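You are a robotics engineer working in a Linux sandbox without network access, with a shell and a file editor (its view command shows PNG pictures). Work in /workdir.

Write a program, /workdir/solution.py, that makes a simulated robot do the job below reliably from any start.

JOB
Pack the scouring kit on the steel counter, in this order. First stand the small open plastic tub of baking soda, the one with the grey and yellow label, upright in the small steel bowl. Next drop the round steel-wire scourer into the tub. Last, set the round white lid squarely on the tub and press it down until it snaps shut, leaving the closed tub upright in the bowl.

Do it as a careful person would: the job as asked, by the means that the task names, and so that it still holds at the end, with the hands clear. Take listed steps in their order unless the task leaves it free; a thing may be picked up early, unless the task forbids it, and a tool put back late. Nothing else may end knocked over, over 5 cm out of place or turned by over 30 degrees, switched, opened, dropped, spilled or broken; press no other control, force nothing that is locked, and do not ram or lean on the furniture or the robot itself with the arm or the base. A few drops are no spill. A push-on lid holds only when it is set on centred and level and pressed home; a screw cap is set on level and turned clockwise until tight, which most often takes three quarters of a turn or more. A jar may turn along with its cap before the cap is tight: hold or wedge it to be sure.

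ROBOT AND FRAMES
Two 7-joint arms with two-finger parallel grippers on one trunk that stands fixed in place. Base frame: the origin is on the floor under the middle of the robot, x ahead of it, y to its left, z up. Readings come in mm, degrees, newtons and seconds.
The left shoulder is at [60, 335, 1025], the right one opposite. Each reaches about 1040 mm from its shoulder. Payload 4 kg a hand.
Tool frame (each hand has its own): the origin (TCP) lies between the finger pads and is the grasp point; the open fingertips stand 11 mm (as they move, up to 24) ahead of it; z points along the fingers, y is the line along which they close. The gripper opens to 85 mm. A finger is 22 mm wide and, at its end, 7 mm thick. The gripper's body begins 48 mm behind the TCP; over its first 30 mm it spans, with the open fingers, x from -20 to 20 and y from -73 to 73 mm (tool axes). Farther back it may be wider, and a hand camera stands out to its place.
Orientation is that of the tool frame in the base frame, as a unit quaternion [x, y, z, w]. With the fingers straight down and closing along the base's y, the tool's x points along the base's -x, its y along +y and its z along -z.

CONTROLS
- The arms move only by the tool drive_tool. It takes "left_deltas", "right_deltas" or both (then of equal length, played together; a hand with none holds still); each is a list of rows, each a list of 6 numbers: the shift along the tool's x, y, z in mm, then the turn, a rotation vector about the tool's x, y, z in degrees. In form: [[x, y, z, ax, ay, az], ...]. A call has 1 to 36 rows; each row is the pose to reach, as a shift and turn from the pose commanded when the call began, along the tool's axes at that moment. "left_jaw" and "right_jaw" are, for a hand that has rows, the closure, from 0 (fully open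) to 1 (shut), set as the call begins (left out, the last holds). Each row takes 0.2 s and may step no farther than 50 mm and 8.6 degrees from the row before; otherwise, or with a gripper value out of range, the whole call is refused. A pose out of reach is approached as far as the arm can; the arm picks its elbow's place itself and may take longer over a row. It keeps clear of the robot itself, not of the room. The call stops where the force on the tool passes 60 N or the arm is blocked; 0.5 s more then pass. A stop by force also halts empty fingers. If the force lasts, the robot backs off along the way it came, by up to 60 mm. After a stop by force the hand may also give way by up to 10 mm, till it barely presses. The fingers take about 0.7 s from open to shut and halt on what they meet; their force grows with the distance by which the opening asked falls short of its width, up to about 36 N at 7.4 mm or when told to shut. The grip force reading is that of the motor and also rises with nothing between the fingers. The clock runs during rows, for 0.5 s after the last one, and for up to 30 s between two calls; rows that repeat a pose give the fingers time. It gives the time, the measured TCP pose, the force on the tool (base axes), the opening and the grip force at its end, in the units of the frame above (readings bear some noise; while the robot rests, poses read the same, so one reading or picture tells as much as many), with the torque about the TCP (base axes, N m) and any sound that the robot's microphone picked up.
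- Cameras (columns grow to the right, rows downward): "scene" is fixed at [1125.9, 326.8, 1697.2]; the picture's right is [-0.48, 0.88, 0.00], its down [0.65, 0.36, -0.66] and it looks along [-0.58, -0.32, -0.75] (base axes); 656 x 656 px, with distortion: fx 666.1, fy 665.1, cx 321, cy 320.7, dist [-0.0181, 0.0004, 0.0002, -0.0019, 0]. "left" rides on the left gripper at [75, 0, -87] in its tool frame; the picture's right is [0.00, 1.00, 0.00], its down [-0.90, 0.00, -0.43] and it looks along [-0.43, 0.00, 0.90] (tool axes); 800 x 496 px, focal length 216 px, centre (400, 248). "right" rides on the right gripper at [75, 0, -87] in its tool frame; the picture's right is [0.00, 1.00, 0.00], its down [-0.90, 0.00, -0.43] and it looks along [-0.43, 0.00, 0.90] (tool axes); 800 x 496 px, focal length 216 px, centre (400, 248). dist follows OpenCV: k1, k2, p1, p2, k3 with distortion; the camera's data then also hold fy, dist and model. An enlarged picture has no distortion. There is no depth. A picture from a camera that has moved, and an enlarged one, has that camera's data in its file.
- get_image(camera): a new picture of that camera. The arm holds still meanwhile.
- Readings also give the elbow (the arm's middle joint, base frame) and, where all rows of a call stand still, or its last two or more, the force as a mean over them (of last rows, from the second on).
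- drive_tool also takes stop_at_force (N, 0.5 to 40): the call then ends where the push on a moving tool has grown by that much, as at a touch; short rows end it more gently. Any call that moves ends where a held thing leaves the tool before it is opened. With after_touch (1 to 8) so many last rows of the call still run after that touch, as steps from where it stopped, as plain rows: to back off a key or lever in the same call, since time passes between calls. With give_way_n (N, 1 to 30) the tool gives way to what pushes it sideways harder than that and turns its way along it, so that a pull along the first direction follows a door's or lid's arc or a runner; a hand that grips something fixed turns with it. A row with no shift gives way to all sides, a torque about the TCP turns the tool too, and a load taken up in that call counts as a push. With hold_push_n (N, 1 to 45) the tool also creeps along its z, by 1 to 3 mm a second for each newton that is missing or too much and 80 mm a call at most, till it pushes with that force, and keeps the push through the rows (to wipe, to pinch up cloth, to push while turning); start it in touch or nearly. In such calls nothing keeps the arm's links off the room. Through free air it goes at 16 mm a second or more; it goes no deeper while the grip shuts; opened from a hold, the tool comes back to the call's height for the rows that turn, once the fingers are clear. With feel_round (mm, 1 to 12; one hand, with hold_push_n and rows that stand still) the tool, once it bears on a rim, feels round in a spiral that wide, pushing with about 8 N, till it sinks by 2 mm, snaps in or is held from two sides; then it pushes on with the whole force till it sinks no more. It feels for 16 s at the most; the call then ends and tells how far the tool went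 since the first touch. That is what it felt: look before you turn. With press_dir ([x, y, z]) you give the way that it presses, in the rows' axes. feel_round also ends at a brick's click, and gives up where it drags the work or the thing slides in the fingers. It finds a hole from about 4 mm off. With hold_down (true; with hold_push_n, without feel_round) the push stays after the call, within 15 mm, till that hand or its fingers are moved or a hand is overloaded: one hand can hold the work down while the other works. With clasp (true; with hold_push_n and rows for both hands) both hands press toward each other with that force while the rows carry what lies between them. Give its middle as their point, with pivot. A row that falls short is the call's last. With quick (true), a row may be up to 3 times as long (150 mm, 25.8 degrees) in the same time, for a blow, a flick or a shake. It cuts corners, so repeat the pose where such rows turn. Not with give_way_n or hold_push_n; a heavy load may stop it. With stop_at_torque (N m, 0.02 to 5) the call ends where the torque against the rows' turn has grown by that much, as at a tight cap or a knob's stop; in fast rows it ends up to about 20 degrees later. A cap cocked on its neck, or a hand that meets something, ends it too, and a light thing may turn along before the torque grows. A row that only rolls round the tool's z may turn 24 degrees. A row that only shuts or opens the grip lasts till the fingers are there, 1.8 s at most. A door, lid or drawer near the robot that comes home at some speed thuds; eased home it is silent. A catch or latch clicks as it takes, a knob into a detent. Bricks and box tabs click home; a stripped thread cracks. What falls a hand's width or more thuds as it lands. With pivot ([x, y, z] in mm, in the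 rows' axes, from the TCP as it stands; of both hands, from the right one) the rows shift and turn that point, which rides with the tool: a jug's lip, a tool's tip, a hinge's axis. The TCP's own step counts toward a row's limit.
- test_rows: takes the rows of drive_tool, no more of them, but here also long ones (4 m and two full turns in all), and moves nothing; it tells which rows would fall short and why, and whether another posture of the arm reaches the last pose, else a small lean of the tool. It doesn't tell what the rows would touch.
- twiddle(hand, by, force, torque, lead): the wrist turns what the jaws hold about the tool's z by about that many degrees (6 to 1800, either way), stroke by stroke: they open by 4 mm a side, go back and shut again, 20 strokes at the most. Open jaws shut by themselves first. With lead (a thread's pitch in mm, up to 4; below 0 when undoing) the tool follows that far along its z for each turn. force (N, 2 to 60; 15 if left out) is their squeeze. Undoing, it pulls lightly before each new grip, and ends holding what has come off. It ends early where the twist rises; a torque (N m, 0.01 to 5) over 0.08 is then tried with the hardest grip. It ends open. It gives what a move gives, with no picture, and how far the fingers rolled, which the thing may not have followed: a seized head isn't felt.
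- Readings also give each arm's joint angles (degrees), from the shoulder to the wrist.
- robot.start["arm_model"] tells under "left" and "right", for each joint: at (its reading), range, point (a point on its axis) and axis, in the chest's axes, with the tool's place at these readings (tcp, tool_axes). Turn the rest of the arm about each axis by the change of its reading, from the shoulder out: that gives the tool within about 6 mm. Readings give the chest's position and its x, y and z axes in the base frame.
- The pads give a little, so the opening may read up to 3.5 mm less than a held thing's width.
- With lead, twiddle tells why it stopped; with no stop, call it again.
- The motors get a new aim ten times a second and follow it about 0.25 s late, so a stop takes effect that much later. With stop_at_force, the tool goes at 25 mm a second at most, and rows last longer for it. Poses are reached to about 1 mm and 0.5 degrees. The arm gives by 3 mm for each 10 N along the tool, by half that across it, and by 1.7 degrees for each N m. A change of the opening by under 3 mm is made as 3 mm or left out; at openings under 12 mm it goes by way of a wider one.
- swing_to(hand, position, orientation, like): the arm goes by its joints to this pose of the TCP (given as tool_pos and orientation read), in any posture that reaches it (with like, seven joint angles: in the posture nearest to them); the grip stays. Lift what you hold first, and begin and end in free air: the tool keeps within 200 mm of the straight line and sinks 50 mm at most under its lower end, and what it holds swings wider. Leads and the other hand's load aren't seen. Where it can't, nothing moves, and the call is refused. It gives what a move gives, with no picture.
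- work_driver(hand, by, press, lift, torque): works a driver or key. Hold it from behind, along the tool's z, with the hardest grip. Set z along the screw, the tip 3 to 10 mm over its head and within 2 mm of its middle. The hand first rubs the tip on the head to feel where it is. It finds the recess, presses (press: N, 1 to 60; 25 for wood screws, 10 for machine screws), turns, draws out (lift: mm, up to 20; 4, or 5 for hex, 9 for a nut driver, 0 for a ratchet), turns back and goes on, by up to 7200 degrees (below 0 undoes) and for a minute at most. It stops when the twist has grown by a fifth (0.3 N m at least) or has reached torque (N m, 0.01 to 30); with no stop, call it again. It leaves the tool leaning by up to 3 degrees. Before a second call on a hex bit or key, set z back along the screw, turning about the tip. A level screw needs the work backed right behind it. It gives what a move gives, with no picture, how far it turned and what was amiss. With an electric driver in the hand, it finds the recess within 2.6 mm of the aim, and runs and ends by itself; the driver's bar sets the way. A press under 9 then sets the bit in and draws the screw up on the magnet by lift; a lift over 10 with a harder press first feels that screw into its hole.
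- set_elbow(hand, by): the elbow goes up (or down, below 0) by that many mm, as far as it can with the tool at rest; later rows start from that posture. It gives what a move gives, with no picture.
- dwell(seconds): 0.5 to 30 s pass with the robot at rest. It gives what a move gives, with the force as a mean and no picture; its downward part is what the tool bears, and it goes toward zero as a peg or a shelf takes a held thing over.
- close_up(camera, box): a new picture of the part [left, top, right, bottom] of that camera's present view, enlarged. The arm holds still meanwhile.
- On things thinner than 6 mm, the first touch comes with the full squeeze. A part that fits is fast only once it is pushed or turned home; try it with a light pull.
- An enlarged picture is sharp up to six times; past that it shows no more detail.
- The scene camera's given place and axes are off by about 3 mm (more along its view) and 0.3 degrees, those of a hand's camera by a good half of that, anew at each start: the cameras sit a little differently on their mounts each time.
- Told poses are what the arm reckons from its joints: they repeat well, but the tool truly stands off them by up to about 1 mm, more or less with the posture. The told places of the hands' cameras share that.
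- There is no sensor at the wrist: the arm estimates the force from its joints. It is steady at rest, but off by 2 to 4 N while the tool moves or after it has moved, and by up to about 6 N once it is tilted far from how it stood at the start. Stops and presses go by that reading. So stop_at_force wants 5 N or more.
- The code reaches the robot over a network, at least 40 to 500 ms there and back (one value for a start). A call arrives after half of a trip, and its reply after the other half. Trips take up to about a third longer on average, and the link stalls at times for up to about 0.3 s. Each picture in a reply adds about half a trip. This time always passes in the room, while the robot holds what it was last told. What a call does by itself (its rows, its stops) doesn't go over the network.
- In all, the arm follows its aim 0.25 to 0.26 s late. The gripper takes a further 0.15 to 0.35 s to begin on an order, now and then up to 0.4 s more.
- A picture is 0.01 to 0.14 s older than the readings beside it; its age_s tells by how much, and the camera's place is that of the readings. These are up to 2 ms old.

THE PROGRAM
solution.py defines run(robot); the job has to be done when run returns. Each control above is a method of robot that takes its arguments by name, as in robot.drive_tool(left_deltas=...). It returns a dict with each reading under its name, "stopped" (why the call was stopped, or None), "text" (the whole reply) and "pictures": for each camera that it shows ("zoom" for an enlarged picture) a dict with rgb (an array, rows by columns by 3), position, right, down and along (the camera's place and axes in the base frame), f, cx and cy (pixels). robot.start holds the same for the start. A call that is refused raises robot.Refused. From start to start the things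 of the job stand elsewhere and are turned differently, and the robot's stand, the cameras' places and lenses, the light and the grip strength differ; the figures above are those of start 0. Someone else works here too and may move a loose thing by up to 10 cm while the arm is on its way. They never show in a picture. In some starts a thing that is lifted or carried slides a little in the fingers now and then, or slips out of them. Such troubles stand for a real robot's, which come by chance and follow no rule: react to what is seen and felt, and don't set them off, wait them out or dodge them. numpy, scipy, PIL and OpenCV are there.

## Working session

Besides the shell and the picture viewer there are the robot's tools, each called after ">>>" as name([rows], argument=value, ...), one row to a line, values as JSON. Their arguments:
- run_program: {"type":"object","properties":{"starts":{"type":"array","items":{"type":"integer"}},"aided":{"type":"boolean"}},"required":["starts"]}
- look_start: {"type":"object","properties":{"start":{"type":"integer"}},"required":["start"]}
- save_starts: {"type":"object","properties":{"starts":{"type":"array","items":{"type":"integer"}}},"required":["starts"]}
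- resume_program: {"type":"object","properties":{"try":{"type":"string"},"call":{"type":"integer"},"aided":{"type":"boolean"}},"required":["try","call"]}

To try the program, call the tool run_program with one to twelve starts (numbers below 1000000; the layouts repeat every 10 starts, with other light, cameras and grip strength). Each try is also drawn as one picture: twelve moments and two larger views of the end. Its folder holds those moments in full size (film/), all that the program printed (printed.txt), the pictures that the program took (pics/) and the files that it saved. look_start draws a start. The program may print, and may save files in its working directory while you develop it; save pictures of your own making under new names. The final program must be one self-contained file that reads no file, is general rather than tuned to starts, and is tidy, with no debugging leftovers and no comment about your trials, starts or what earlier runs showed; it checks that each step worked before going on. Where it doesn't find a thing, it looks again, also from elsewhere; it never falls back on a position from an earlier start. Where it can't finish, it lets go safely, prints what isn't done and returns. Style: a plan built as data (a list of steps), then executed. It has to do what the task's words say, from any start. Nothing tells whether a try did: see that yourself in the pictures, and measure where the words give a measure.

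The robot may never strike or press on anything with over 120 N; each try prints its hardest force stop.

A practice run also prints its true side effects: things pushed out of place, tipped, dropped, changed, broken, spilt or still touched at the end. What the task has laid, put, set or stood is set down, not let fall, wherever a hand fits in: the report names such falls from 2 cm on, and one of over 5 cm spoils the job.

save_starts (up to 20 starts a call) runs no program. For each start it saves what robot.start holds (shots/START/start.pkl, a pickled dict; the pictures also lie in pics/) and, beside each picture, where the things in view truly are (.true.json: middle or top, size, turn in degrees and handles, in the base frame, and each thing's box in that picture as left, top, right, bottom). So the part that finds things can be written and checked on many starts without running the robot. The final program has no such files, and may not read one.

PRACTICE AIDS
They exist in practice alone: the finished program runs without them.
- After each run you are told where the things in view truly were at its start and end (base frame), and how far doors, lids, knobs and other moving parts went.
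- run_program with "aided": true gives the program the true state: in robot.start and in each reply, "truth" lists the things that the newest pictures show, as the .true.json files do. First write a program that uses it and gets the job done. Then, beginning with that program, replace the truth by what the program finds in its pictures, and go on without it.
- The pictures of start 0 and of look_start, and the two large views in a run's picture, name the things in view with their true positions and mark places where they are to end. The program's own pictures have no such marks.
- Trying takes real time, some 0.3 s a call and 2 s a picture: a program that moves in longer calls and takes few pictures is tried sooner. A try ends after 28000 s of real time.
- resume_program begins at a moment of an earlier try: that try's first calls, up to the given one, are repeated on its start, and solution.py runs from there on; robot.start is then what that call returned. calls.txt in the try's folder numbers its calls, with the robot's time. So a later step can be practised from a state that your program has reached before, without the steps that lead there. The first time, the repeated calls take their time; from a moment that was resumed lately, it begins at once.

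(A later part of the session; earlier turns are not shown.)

View /workdir/v.png

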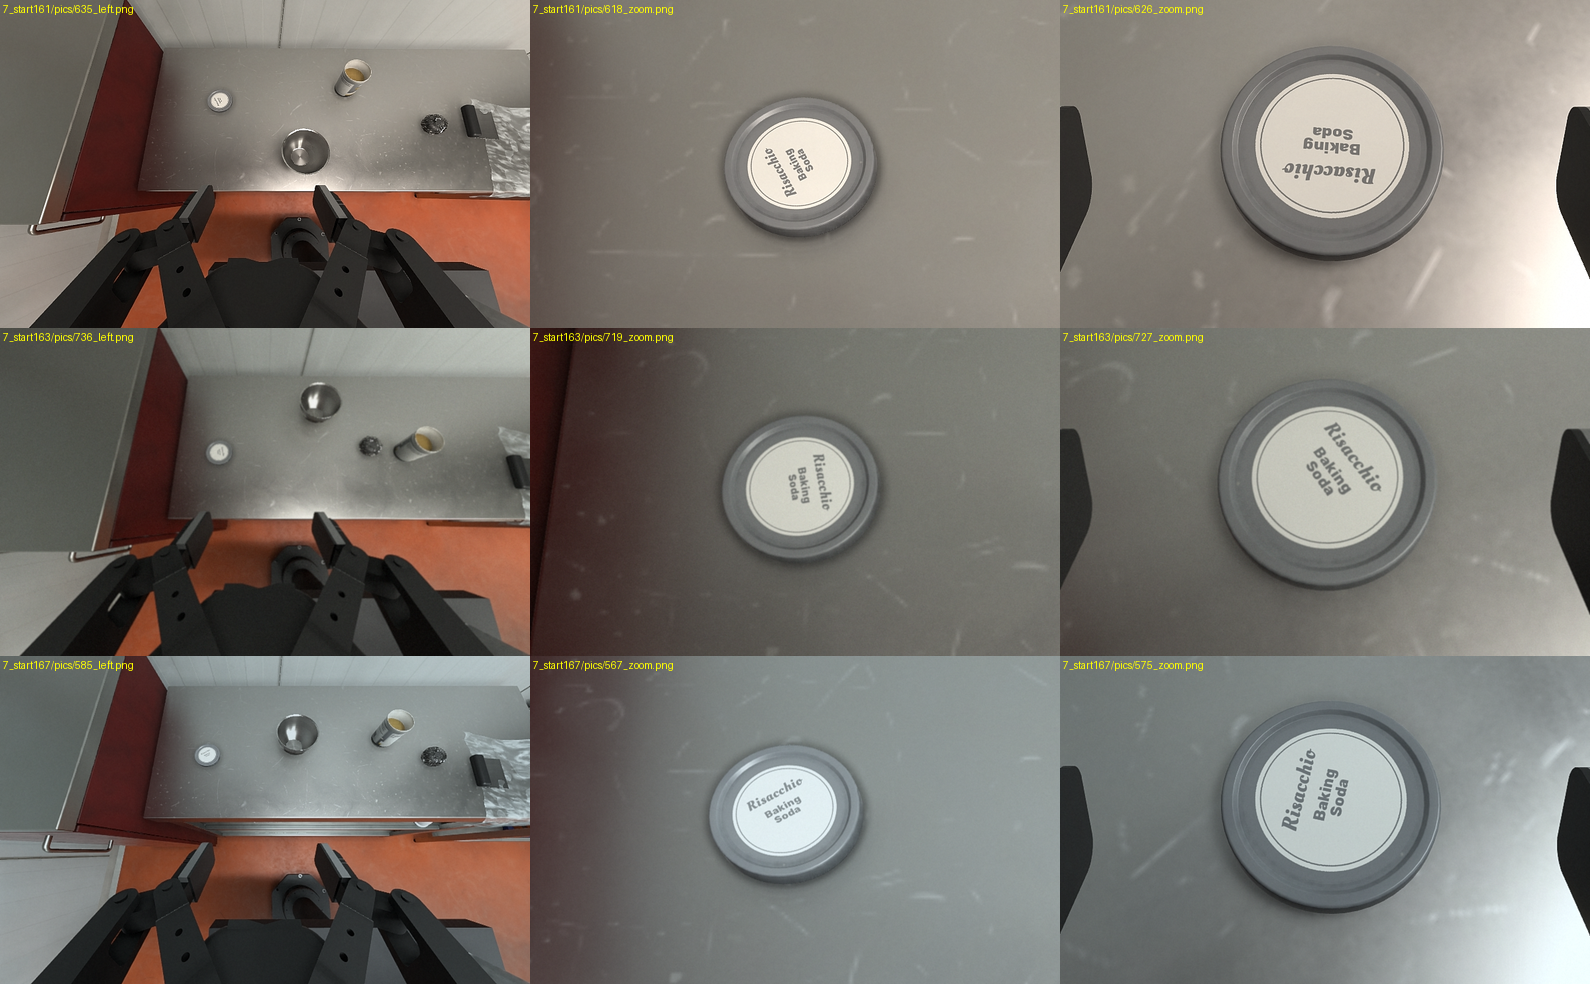

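```bash
cd /workdir; ls; ls dev; cat dev/build.sh; wc -l dev/*.py | tail -40
```

```text
dev
dev_121
m0.png
m1.png
pics
runs
shots
solution.py
start0
v.png
v2.png
a_head.py
b_vision.py
build.sh
c_robot.py
d_plan.py
e_job.py
ed.py
endcheck.py
endcheck2.py
k.py
k0.py
k2.py
lab.pkl
lidlib.py
measure.py
mont.py
old
old2
p1.py
p10.py
p11.py
p12.py
p2.py
p3.py
p4.py
p5.py
p6.py
p7.py
p8.py
p9.py
plib.py
q1.py
q10.py
q11.py
q12.py
q13.py
q14.py
q15.py
q16.py
q17.py
q18.py
q19.py
q2.py
q20.py
q21.py
q22.py
q23.py
q24.py
q25.py
q3.py
q4.py
q5.py
q6.py
q7.py
q8.py
q9.py
qlib.py
solution_098.py
solution_099.py
solution_116.py
solution_120.py
solution_121.py
t1.py
t10.py
t11.py
t12.py
t13.py
t14.py
t15.py
t16.py
t17.py
t18.py
t19.py
t2.py
t20.py
t21.py
t22.py
t23.py
t24.py
t25.py
t25.txt
t3.py
t30.py
t31.py
t32.py
t33.py
t34.py
t4.py
t5.py
t6.py
t7.py
t8.py
t9.py
vlib.py
z_debug.py
z_light.py
#!/bin/bash
cd /workdir; cat dev/a_head.py dev/b_vision.py dev/c_robot.py dev/d_plan.py dev/e_job.py > solution.py
for f in "$@"; do cat dev/$f.py >> solution.py; done; python3 -c "import ast;ast.parse(open('solution.py').read())"
    12 dev/qlib.py
  1441 dev/solution_098.py
  1447 dev/solution_099.py
  1471 dev/solution_116.py
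  1473 dev/solution_120.py
  1473 dev/solution_121.py
    17 dev/t1.py
    15 dev/t10.py
    17 dev/t11.py
    23 dev/t12.py
    34 dev/t13.py
    12 dev/t14.py
    10 dev/t15.py
    15 dev/t16.py
    18 dev/t17.py
    14 dev/t18.py
     8 dev/t19.py
    19 dev/t2.py
    14 dev/t20.py
    11 dev/t21.py
    15 dev/t22.py
    13 dev/t23.py
    12 dev/t24.py
    17 dev/t25.py
    16 dev/t3.py
    11 dev/t30.py
    21 dev/t31.py
    21 dev/t32.py
    16 dev/t33.py
    20 dev/t34.py
    13 dev/t4.py
    14 dev/t5.py
    33 dev/t6.py
    13 dev/t7.py
    22 dev/t8.py
    23 dev/t9.py
    11 dev/vlib.py
    86 dev/z_debug.py
    47 dev/z_light.py
 10344 total
```

```bash
cd /workdir/dev; cat a_head.py c_robot.py
```

```text
"""Pack the scouring kit: tub into the bowl, scourer into the tub, lid snapped on.

Lengths are in mm, angles in degrees, all places in the robot's base frame.
"""
from dataclasses import dataclass, field, replace
from itertools import product

import cv2
import numpy as np
from scipy.ndimage import gaussian_filter1d
from scipy.optimize import least_squares
from scipy.spatial.transform import Rotation

UP = np.array([0.0, 0.0, 1.0])
FLAT = np.array([1.0, 1.0, 0.0])
HANDS = ("left", "right")


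# --------------------------------------------------------------------------- the things

@dataclass(frozen=True)
class Ring:
    """A circle that shows on a thing, `drop` below its top."""
    radius: float
    drop: float
    order: int    # 1: a step, 2: a thin line
    sign: int     # +1: more inside or on the line than around it, -1: less
    shade: str = "bright"
    width: float = 0.35


@dataclass(frozen=True)
class Shape:
    radius: float
    height: float
    enough: float          # the support that a fit needs to be believed
    outline: Ring = None   # what shows from afar
    rings: tuple = ()      # what shows in an enlarged picture
    inner: tuple = ()      # what may show deep inside
    blur: float = 0.12     # how ill-defined the rings are


TUB_RIM = Ring(42.3, 0.2, 2, +1)
POWDER = Ring(39.25, 28.5, 1, +1, "tan")
LID_LABEL = Ring(32.0, 2.0, 1, +1)
LID_SKIRT = Ring(44.9, 0.0, 2, +1, width=1.4)
SHAPES = {
    "tub": Shape(43.0, 85.5, 0.45, TUB_RIM, (TUB_RIM,), (POWDER,)),
    "bowl": Shape(71.5, 69.0, 0.40, Ring(69.0, 1.0, 2, +1), (Ring(67.0, 1.5, 1, -1),), blur=0.3),
    "lid": Shape(47.0, 9.6, 0.60, LID_LABEL, (LID_LABEL, Ring(29.7, 2.0, 2, -1))),
    "scourer": Shape(37.0, 35.0, 0.55),
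    "fallen tub": Shape(43.0, 85.5, 0.53, None, (Ring(43.0, 0.0, 1, 0), Ring(41.5, 12.0, 1, +1),
                                                 Ring(38.0, 80.0, 1, -1), Ring(37.3, 85.5, 1, 0))),
    "upturned lid": Shape(47.0, 9.6, 0.60, LID_SKIRT, (LID_SKIRT,), blur=0.4),
    "leaning lid": Shape(47.0, 9.6, 0.35),
}


@dataclass
class Thing:
    """Where a thing is: the middle of its top and the direction of its axis."""
    kind: str
    top: np.ndarray
    axis: np.ndarray = field(default_factory=UP.copy)
    support: float = 0.0

    @property
    def foot(self):
        return self.top - SHAPES[self.kind].height * self.axis

    @property
    def middle(self):
        return (self.top + self.foot) / 2

    @property
    def lean(self):
        return angle(self.axis, UP)


# --------------------------------------------------------------------------- geometry

def unit(vector):
    return vector / np.linalg.norm(vector, axis=-1, keepdims=True)


def angle(a, b):
    return float(np.degrees(np.arccos(np.clip(unit(a) @ unit(b), -1, 1))))


def apart(a, b):
    """Level distance between two points."""
    return float(np.linalg.norm((a - b)[:2]))


def heading(azimuth):
    return np.array([np.cos(np.radians(azimuth)), np.sin(np.radians(azimuth)), 0.0])


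def bearing(vector):
    return float(np.degrees(np.arctan2(vector[1], vector[0])))


def fallen_tub(middle, azimuth):
    axis = unit(heading(azimuth) + 0.07 * UP)
    return Thing("fallen tub", middle + SHAPES["tub"].height / 2 * axis, axis)


def resting(kind, place):
    """A thing as it rests on a place."""
    return fallen_tub(place + 40.3 * UP, 0.0) if kind == "fallen tub" else Thing(kind, place + SHAPES[kind].height * UP)


def attitude(azimuth, tilt):
    """Tool axes: fingers leaning `tilt` from straight down towards `azimuth`, camera on top."""
    sin, cos = np.sin(np.radians(tilt)), np.cos(np.radians(tilt))
    x, z = cos * heading(azimuth) + sin * UP, sin * heading(azimuth) - cos * UP
    return np.column_stack([x, np.cross(z, x), z])


def turn_onto(a, b):
    """The smallest rotation that takes direction a to direction b."""
    return Rotation.align_vectors([b], [a])[0].as_matrix()


def spokes(axis, count):
    """Unit vectors spread evenly round an axis."""
    phi = np.linspace(0, 2 * np.pi, count, endpoint=False)
    return np.column_stack([np.cos(phi), np.sin(phi), 0 * phi]) @ turn_onto(UP, axis).T



# --------------------------------------------------------------------------- the robot

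UPPER_ARM, FOREARM, WRIST_TO_TCP = 420.8, 314.3, 309.5
OPEN = 85.0     # the jaws' widest opening
SHUT_TIP = np.array([-11.0, 0.0, 24.5])     # the lower corner of the shut fingers, in the tool frame
TOUCH = 6.0     # the force (N) that tells of a touch that is sought
GUARD = 8.0     # the force that ends a move close to things


class Failure(Exception):
    """The job can't be finished."""


class Setback(Failure):
    """Something went wrong that a new try may mend; the named things have to be found anew."""

    def __init__(self, words, *names):
        super().__init__(words)
        self.names = names


class Lost(Setback):
    """A thing was moved, or slipped: nothing speaks against the route."""


class Link:
    """The robot's controls, with its latest readings and the sounds heard so far."""

    def __init__(self, robot):
        self.robot, self.readings, self.sounds = robot, dict(robot.start), []

    def call(self, control, **arguments):
        try:
            reply = getattr(self.robot, control)(**arguments)
        except self.robot.Refused as refusal:
            raise Setback(f"{control} was refused: {refusal}") from refusal
        self.readings.update(reply)
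        if reply.get("heard"):
            self.sounds.append(str(reply["heard"]))
        return reply

    def heard(self, word):
        return any(word in sound for sound in self.sounds)


class Arm:
    def __init__(self, link, hand):
        self.link, self.hand = link, hand
        self.outward = 1 if hand == "left" else -1
        self.shoulder = np.add(link.readings["chest position"], [60.0, 335.0 * self.outward, 0.0])

    @property
    def position(self):
        return np.array(self.link.readings[f"{self.hand}_tool_pos"], float)

    @property
    def axes(self):
        return Rotation.from_quat(self.link.readings[f"{self.hand}_orientation"]).as_matrix()

    @property
    def width(self):
        return self.link.readings[f"{self.hand}_grip_width"]

    @property
    def grips_firmly(self):
        return self.link.readings[f"{self.hand}_grip_force"] > 8

    def inward(self, point, reach):
        """The level shift that brings a point to within some reach of the shoulder."""
        return np.clip(apart(point, self.shoulder) - reach, 0, 100) * unit(FLAT * (self.shoulder - point))

    def posture(self, position, axes):
        """Rough joint angles, elbow up, for a pose; None where it is out of easy reach."""
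        wrist = position - WRIST_TO_TCP * axes[:, 2] - self.shoulder
        span = np.linalg.norm(wrist)
        if not (300 < span < 724 and wrist[0] > 100):
            return None
        pan = np.degrees(np.arctan2(wrist[1], wrist[0]))
        lift = np.radians(angle(wrist, UP)) - np.arccos((UPPER_ARM**2 + span**2 - FOREARM**2) / (2 * UPPER_ARM * span))
        upper = UPPER_ARM * (np.sin(lift) * heading(pan) + np.cos(lift) * UP)
        if angle(wrist - upper, axes[:, 2]) > 108:
            return None
        bend = angle(upper, wrist - upper)
        nod = angle(axes[:, 2], UP) - np.degrees(lift) - bend
        return [float(a) for a in (-self.outward * pan, np.degrees(lift), 0, bend, 0, nod, 0)]

    def drive(self, rows, jaw=None, **options):
        if jaw is not None:
            options[f"{self.hand}_jaw"] = float(1 - jaw / OPEN)
        return self.link.call("drive_tool", **{f"{self.hand}_deltas": np.asarray(rows, float).tolist()}, **options)

    def row(self, position, axes=None):
        """The shift and turn from the present pose to another."""
        turn = Rotation.from_matrix(np.eye(3) if axes is None else self.axes.T @ axes)
        return np.append((position - self.position) @ self.axes, turn.as_rotvec(degrees=True))

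    def can_follow(self, poses):
        rows = [self.row(*pose).tolist() for pose in poses]
        return "fall short" not in self.link.call("test_rows", **{f"{self.hand}_deltas": rows})["text"]

    def move(self, position, axes=None, step=24.0, touch=None):
        """Go straight to a pose at about `step` mm a row. Tells whether something stopped the hand."""
        row = self.row(position, axes)
        count = min(int(max(np.linalg.norm(row[:3]) / step, np.linalg.norm(row[3:]) / 4)) + 1, 36)
        done = np.arange(1, count + 1) / count
        if touch:
            return bool(self.drive(np.outer(done, row), stop_at_force=touch)["stopped"])
        return bool(self.drive(np.outer(done * done * (3 - 2 * done), row))["stopped"])

    def go(self, position, axes=None, step=24.0, touch=None):
        """Move through free air, and make sure of arriving."""
        for _ in range(2):
            if self.move(position, axes, step, touch):
                raise Setback(f"the {self.hand} hand was stopped on its way")
            if np.linalg.norm(position - self.position) < 2.5:
                return
        raise Setback(f"the {self.hand} hand fell short of its aim")

    def set_jaws(self, opening):
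        self.drive(np.zeros((1, 6)), jaw=opening)
        self.drive(np.zeros((2, 6)))

    def swing(self, position, axes, tries=4):
        """Go to a pose by the joints, asking again where no way is found."""
        try:
            self.link.call("swing_to", hand=self.hand, position=position.tolist(), like=self.posture(position, axes),
                           orientation=Rotation.from_matrix(axes).as_quat().tolist())
        except Setback:
            if tries == 1:
                raise
            self.swing(position, axes, tries - 1)


class Camera:
    """A camera that is fixed in the room or rides on an arm."""

    def __init__(self, link, name, arm=None):
        self.link, self.name, self.arm = link, name, arm
        self.whole = self.carrier_then = None       # the last whole picture, and whence it was taken
        self.mount, self.mount_score = None, 0.5

    def carrier(self):
        return (self.arm.position, self.arm.axes) if self.arm else (np.zeros(3), np.eye(3))

    def view(self, picture):
        view = View(picture)
        if self.mount is not None:
            view.eye = self.arm.position + self.arm.axes @ self.mount
        return view

    def picture(self):
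        self.whole = self.view(self.link.call("get_image", camera=self.name)["pictures"][self.name])
        self.carrier_then = self.carrier()
        return self.whole

    def enlarge(self, points, border=0):
        """An enlarged picture that takes in the points."""
        (origin, axes), (origin_then, axes_then) = self.carrier(), self.carrier_then
        pixels = self.whole.pixels(origin_then + (points - origin) @ axes @ axes_then.T)
        size = self.whole.size
        half = size * np.clip(((np.ptp(pixels, axis=0) + 2 * border) / size).max(), 1 / 6, 1) / 2
        middle = np.clip((pixels.min(axis=0) + pixels.max(axis=0)) / 2, half, size - half)
        box = [int(edge) for edge in (*(middle - half), *(middle + half))]
        return self.view(self.link.call("close_up", camera=self.name, box=box)["pictures"]["zoom"])

    def close_up(self, thing):
        if thing.kind == "fallen tub":
            return self.enlarge(thing.middle + 95 * spokes(UP, 16))
        return self.enlarge(thing.top + (SHAPES[thing.kind].radius + 25) * spokes(thing.axis, 16))

    def calibrate(self):
        """Learn the camera's true place on the hand, whose jaws are open and empty."""
        position, axes = self.carrier()
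        mount, score = find_mount(self.enlarge(position + pad_edges()[0] @ axes.T, border=25), position, axes)
        if score > self.mount_score:
            self.mount, self.mount_score = mount, score
```

```bash
cd /workdir/dev; cat d_plan.py
```

```text
# --------------------------------------------------------------------------- grips and routes

@dataclass(frozen=True)
class Grip:
    """How a thing is held."""
    tilts: tuple             # of the fingers from straight down, the best first
    ahead: float             # of the TCP, from the middle of the thing's top
    up: float
    closing: float = 0.0     # the opening asked for
    width: float = 0.0       # the least opening read in a good grip
    goal_rise: float = 0.0   # of the thing's top over the goal's when it is let go
    sag: float = 0.0         # how far it can slide down in the fingers and still be held
    reach: float = 1040.0    # how far out from the shoulder it can be lifted
    margin: float = 0.0      # how far in from the counter's edge it is best lifted, lest it fall to the floor


GRIPS = {
    # The tub's neck is wider than the jaws, so they slide on from the side, below it.
    "tub": Grip((50, 54, 58), -7.5, -24, closing=74, width=81, goal_rise=22.5, sag=42, reach=905, margin=240),
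    "scourer": Grip((42, 50, 58, 30, 65), -4, -4, closing=52, width=45, goal_rise=31),
    # The lid is wider still: the fingertips pinch it short of its widest point.
    "lid": Grip((60,), -25, 7.5, closing=77, width=83, goal_rise=10.5, margin=180),
    "upturned lid": Grip((62,), -16, 15, margin=180),
    "fallen tub": Grip((0, 10, 20, 28, 35, 42), 0, -48, closing=68, width=75, reach=790, margin=180),
}
FINGERTIP = Grip((25, 31, 36, 42, 48, 56), -5, 26)  # the wrist gives least when the fingers press along their length
SIDE_LOOKS = ((-115, 0), (-70, 70), (-70, -70))     # (ahead, across) from which a thing shows past shut fingers
LOOKS = ((-75, 0), *SIDE_LOOKS)
CRUISE = 165.0      # height of the TCP over the counter on the way between things
STAND_OFF = 25.0    # how far behind their grip the fingers pass the tub's neck or the lid
EASE_OFF = 70.0     # how far the hand backs away from a thing that leans on it


@dataclass(frozen=True)
class Stance:
    """The way a hand comes at a thing."""
    arm: Arm
    azimuth: float
    tilt: float
    roll: float = 0.0

    @property
    def axes(self):
        return attitude(self.azimuth, self.tilt) @ Rotation.from_euler("z", self.roll, degrees=True).as_matrix()

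    def pad_reach(self, direction):
        """How far the open fingertips reach past the TCP in a direction."""
        return 11 * abs(direction @ self.axes)[::2].sum()

    def point(self, origin, ahead=0.0, across=0.0, up=0.0):
        return origin + ahead * heading(self.azimuth) + across * heading(self.azimuth - 90) + up * UP

    def reaches(self, *positions):
        return all(self.arm.posture(position, self.axes) for position in positions)

    def across(self, tub):
        """This stance rolled so that the jaws close across a fallen tub, the camera on the side of its mouth."""
        return replace(self, roll=bearing(tub.axis @ attitude(self.azimuth, self.tilt)))

    def slant(self, tub):
        return angle(-self.axes[:, 2], tub.axis)

    def astride(self, tub, back=0.0):
        """The TCP's place with a fallen tub as deep in the jaws as the palm allows, or so far back from there."""
        depth = (3 - abs(self.slant(tub) - 96) / 2.7) * np.cross(tub.axis, self.axes[:, 1])
        return tub.top + GRIPS[tub.kind].up * tub.axis + depth - back * self.axes[:, 2]


@dataclass(frozen=True)
class Route:
    """How one hand takes a thing, and how it lets it go."""
    cost: float
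    taking: Stance
    giving: Stance
    poses: list       # that the hand passes through


def at_height(point, z):
    return np.append(point[:2], z)


def hand_hull():
    """Points (tool frame) on the outside of the open hand, its wrist and its camera."""
    even = [(11, 49.5, 12), (11, 51.5, -15), (14, 62.5, -32), (20, 73, -48), (20, 73, -78), (20, 30, -48)]
    even += [(x, y, z) for z in (-100, -150, -200, -250) for x, y in ((0, 46), (33, 33), (46, 0))]
    points = even + [(-x, y, z) for x, y, z in even]
    points += [(-40, 20, -70), (-54, 22, -85), (-54, 22, -122), (95, 22, -83), (95, 22, -110)]
    return np.array(points + [(x, -y, z) for x, y, z in points], float)


HULL = hand_hull()


def clearance(position, axes, things):
    """The least gap between the hand and the things, if it comes down from above."""
    hull = position + HULL @ axes.T
    return min((np.maximum(np.linalg.norm((hull - thing.top)[:, :2], axis=1) - SHAPES[thing.kind].radius,
                           hull[:, 2] - thing.top[2]).min() for thing in things), default=np.inf)


def awkwardness(stance, places, others):
    """What speaks against a stance: the hand close to other things, the arm stretched or folded."""
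    axes = stance.axes
    gap = min(clearance(place, axes, others) for place in places)
    stretch = np.linalg.norm(places[0] - WRIST_TO_TCP * axes[:, 2] - stance.arm.shoulder)
    return (max(25 - gap, 0) / 8) ** 2 + (max(stretch - 670, 430 - stretch, 0) / 50) ** 2


class Planner:
    """Works out the routes that seem in reach. `twist` turns them a little, for a new try."""

    def __init__(self, arms, things, ground, twist):
        self.arms, self.things, self.ground = arms, things, ground
        self.azimuths = np.arange(-101.25, 102, 22.5) + twist

    def aloft(self, point):
        return at_height(point, self.ground + CRUISE)

    def all_but(self, *names):
        return [thing for name, thing in self.things.items() if name not in names]

    def visits(self, arm, tilt, grip, top, others):
        """Routes down to a thing whose top is at `top`, and up again."""
        natural = bearing(top - arm.shoulder)
        for azimuth in self.azimuths[abs(self.azimuths - natural) < 75]:
            stance = Stance(arm, azimuth, tilt)
            tcp = stance.point(top, grip.ahead, up=grip.up)
            behind = stance.point(tcp, -STAND_OFF)
            look, *side_looks = (self.aloft(stance.point(top, *look)) for look in LOOKS)
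            places = [look, self.aloft(behind), behind, stance.point(tcp, 8), self.aloft(tcp)]
            blind = [not stance.reaches(place) for place in side_looks]
            if stance.reaches(*places) and not all(blind):
                cost = ((azimuth - natural) / 35) ** 2 + abs(natural) / 90 + 0.3 * sum(blind)
                cost += awkwardness(stance, (tcp, behind), others)
                yield Route(cost, stance, stance, [(place, stance.axes) for place in places])

    def carrying(self, name, goal):
        grip = GRIPS[name]
        start, end = self.things[name].top, self.things[goal].top + grip.goal_rise * UP
        for arm, (rank, tilt) in product(self.arms, enumerate(grip.tilts)):
            for first, last in product(self.visits(arm, tilt, grip, start, self.all_but(name)),
                                       self.visits(arm, tilt, grip, end, self.all_but(name, "bowl", "tub"))):
                cost = first.cost + last.cost + 0.5 * rank + ((first.taking.azimuth - last.giving.azimuth) / 70) ** 2
                yield Route(cost, first.taking, last.giving, last.poses[:1] + first.poses + last.poses[::-1])

    def touching(self, point, others=()):
        for arm, (rank, tilt) in product(self.arms, enumerate(FINGERTIP.tilts)):
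            for route in self.visits(arm, tilt, FINGERTIP, point, others):
                yield replace(route, cost=route.cost + 1.5 * rank)

    def clearing(self):
        """The shift, not towards the bowl, that a flat lid needs for the hand to have room. Mostly it is nil."""
        top, grip, others = self.things["lid"].top, GRIPS["lid"], self.all_but("lid")

        def cost(shift):
            routes = (route for arm in self.arms for route in self.visits(arm, *grip.tilts, grip, top + shift, others))
            return min((route.cost for route in routes), default=1e3) + 4 * shift.any() + np.linalg.norm(shift) / 50

        ways = [way for way in spokes(UP, 12) if way @ unit(top - self.things["bowl"].top) > -0.05]
        return min([0 * UP] + [length * way for length, way in product((60, 110, 160), ways)], key=cost)

    def inland(self, stance, thing, edge):
        """The shift that takes a gripped thing in from the counter's edge, as far as it and the hand have room."""
        grip, tcp, others = GRIPS[thing.kind], stance.arm.position, self.all_but()

        def room(shift):
            gap = min(apart(thing.middle + shift, other.top) - SHAPES[other.kind].radius for other in others)
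            return min(gap - SHAPES[thing.kind].radius, clearance(tcp + shift, stance.axes, others), 20)

        def free(shift):
            return (all(room(share * shift) >= room(0 * shift) for share in (0.25, 0.5, 0.75, 1))
                    and not stance.arm.inward(thing.middle + shift, grip.reach).any()
                    and stance.reaches(tcp + shift, self.aloft(tcp + shift)))

        def cost(shift):
            return max(edge + grip.margin - thing.middle[0] - shift[0], 0) + 0.45 * np.linalg.norm(shift)

        shifts = [length * heading(way) for length, way in product(range(20, 141, 20), range(-60, 61, 15))]
        return min([0 * UP, *filter(free, shifts)], key=cost)

    def turning_lid(self):
        """Held by one side of its skirt and rolled under the hand, the lid comes to lean with its label up."""
        lid, others = self.things["lid"], self.all_but("lid")
        grip = GRIPS[lid.kind]
        for arm, side in product(self.arms, (1, -1)):
            for route in self.visits(arm, grip.tilts[0], grip, lid.top, others):
                pinch = route.taking.point(lid.top, grip.ahead, -side * LID_SKIRT.radius, grip.up)
                giving = replace(route.taking, tilt=76, roll=128 * side)
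                yield Route(route.cost + awkwardness(route.taking, [pinch], others), route.taking, giving,
                            route.poses + self.easing(giving, lid))

    def raising_tub(self):
        """The hand that lets a tub go is never quite level, so the tub may still lean a little."""
        tub, others = self.things["tub"], self.all_but("tub")
        grip = GRIPS[tub.kind]
        for arm, azimuth, tilt in product(self.arms, range(-180, 180, 20), grip.tilts):
            taking = Stance(arm, azimuth, tilt).across(tub)
            axes, tcp = taking.axes, taking.astride(tub)
            slant, lowest = taking.slant(tub), tcp[2] + (HULL @ axes[2]).min()
            places = [self.aloft(taking.point(tub.top, *LOOKS[0])), taking.astride(tub, 70), tcp,
                      self.aloft(tcp + arm.inward(tcp, grip.reach))]
            if not (62 < slant < 128 and lowest > self.ground + 5 and taking.reaches(*places)):
                continue
            effort = awkwardness(taking, [tcp], others) + ((slant - 85) / 12) ** 2 + (axes[2, 1] / 0.4) ** 2
            for route in self.visits(arm, min(slant, 74), GRIPS["tub"], tub.middle + 45 * UP, others):
                turn = np.degrees(Rotation.from_matrix(axes.T @ route.giving.axes).magnitude())
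                poses = [(place, axes) for place in places] + self.easing(route.giving, tub)
                yield Route(effort + route.cost + (turn / 130) ** 4, taking, route.giving, poses)

    def easing(self, stance, thing):
        """The poses in which a thing is stood on its edge and left."""
        low = at_height(thing.middle, self.ground + 60)
        return [(place, stance.axes) for place in (self.aloft(low), low, stance.point(low, -EASE_OFF))]
```

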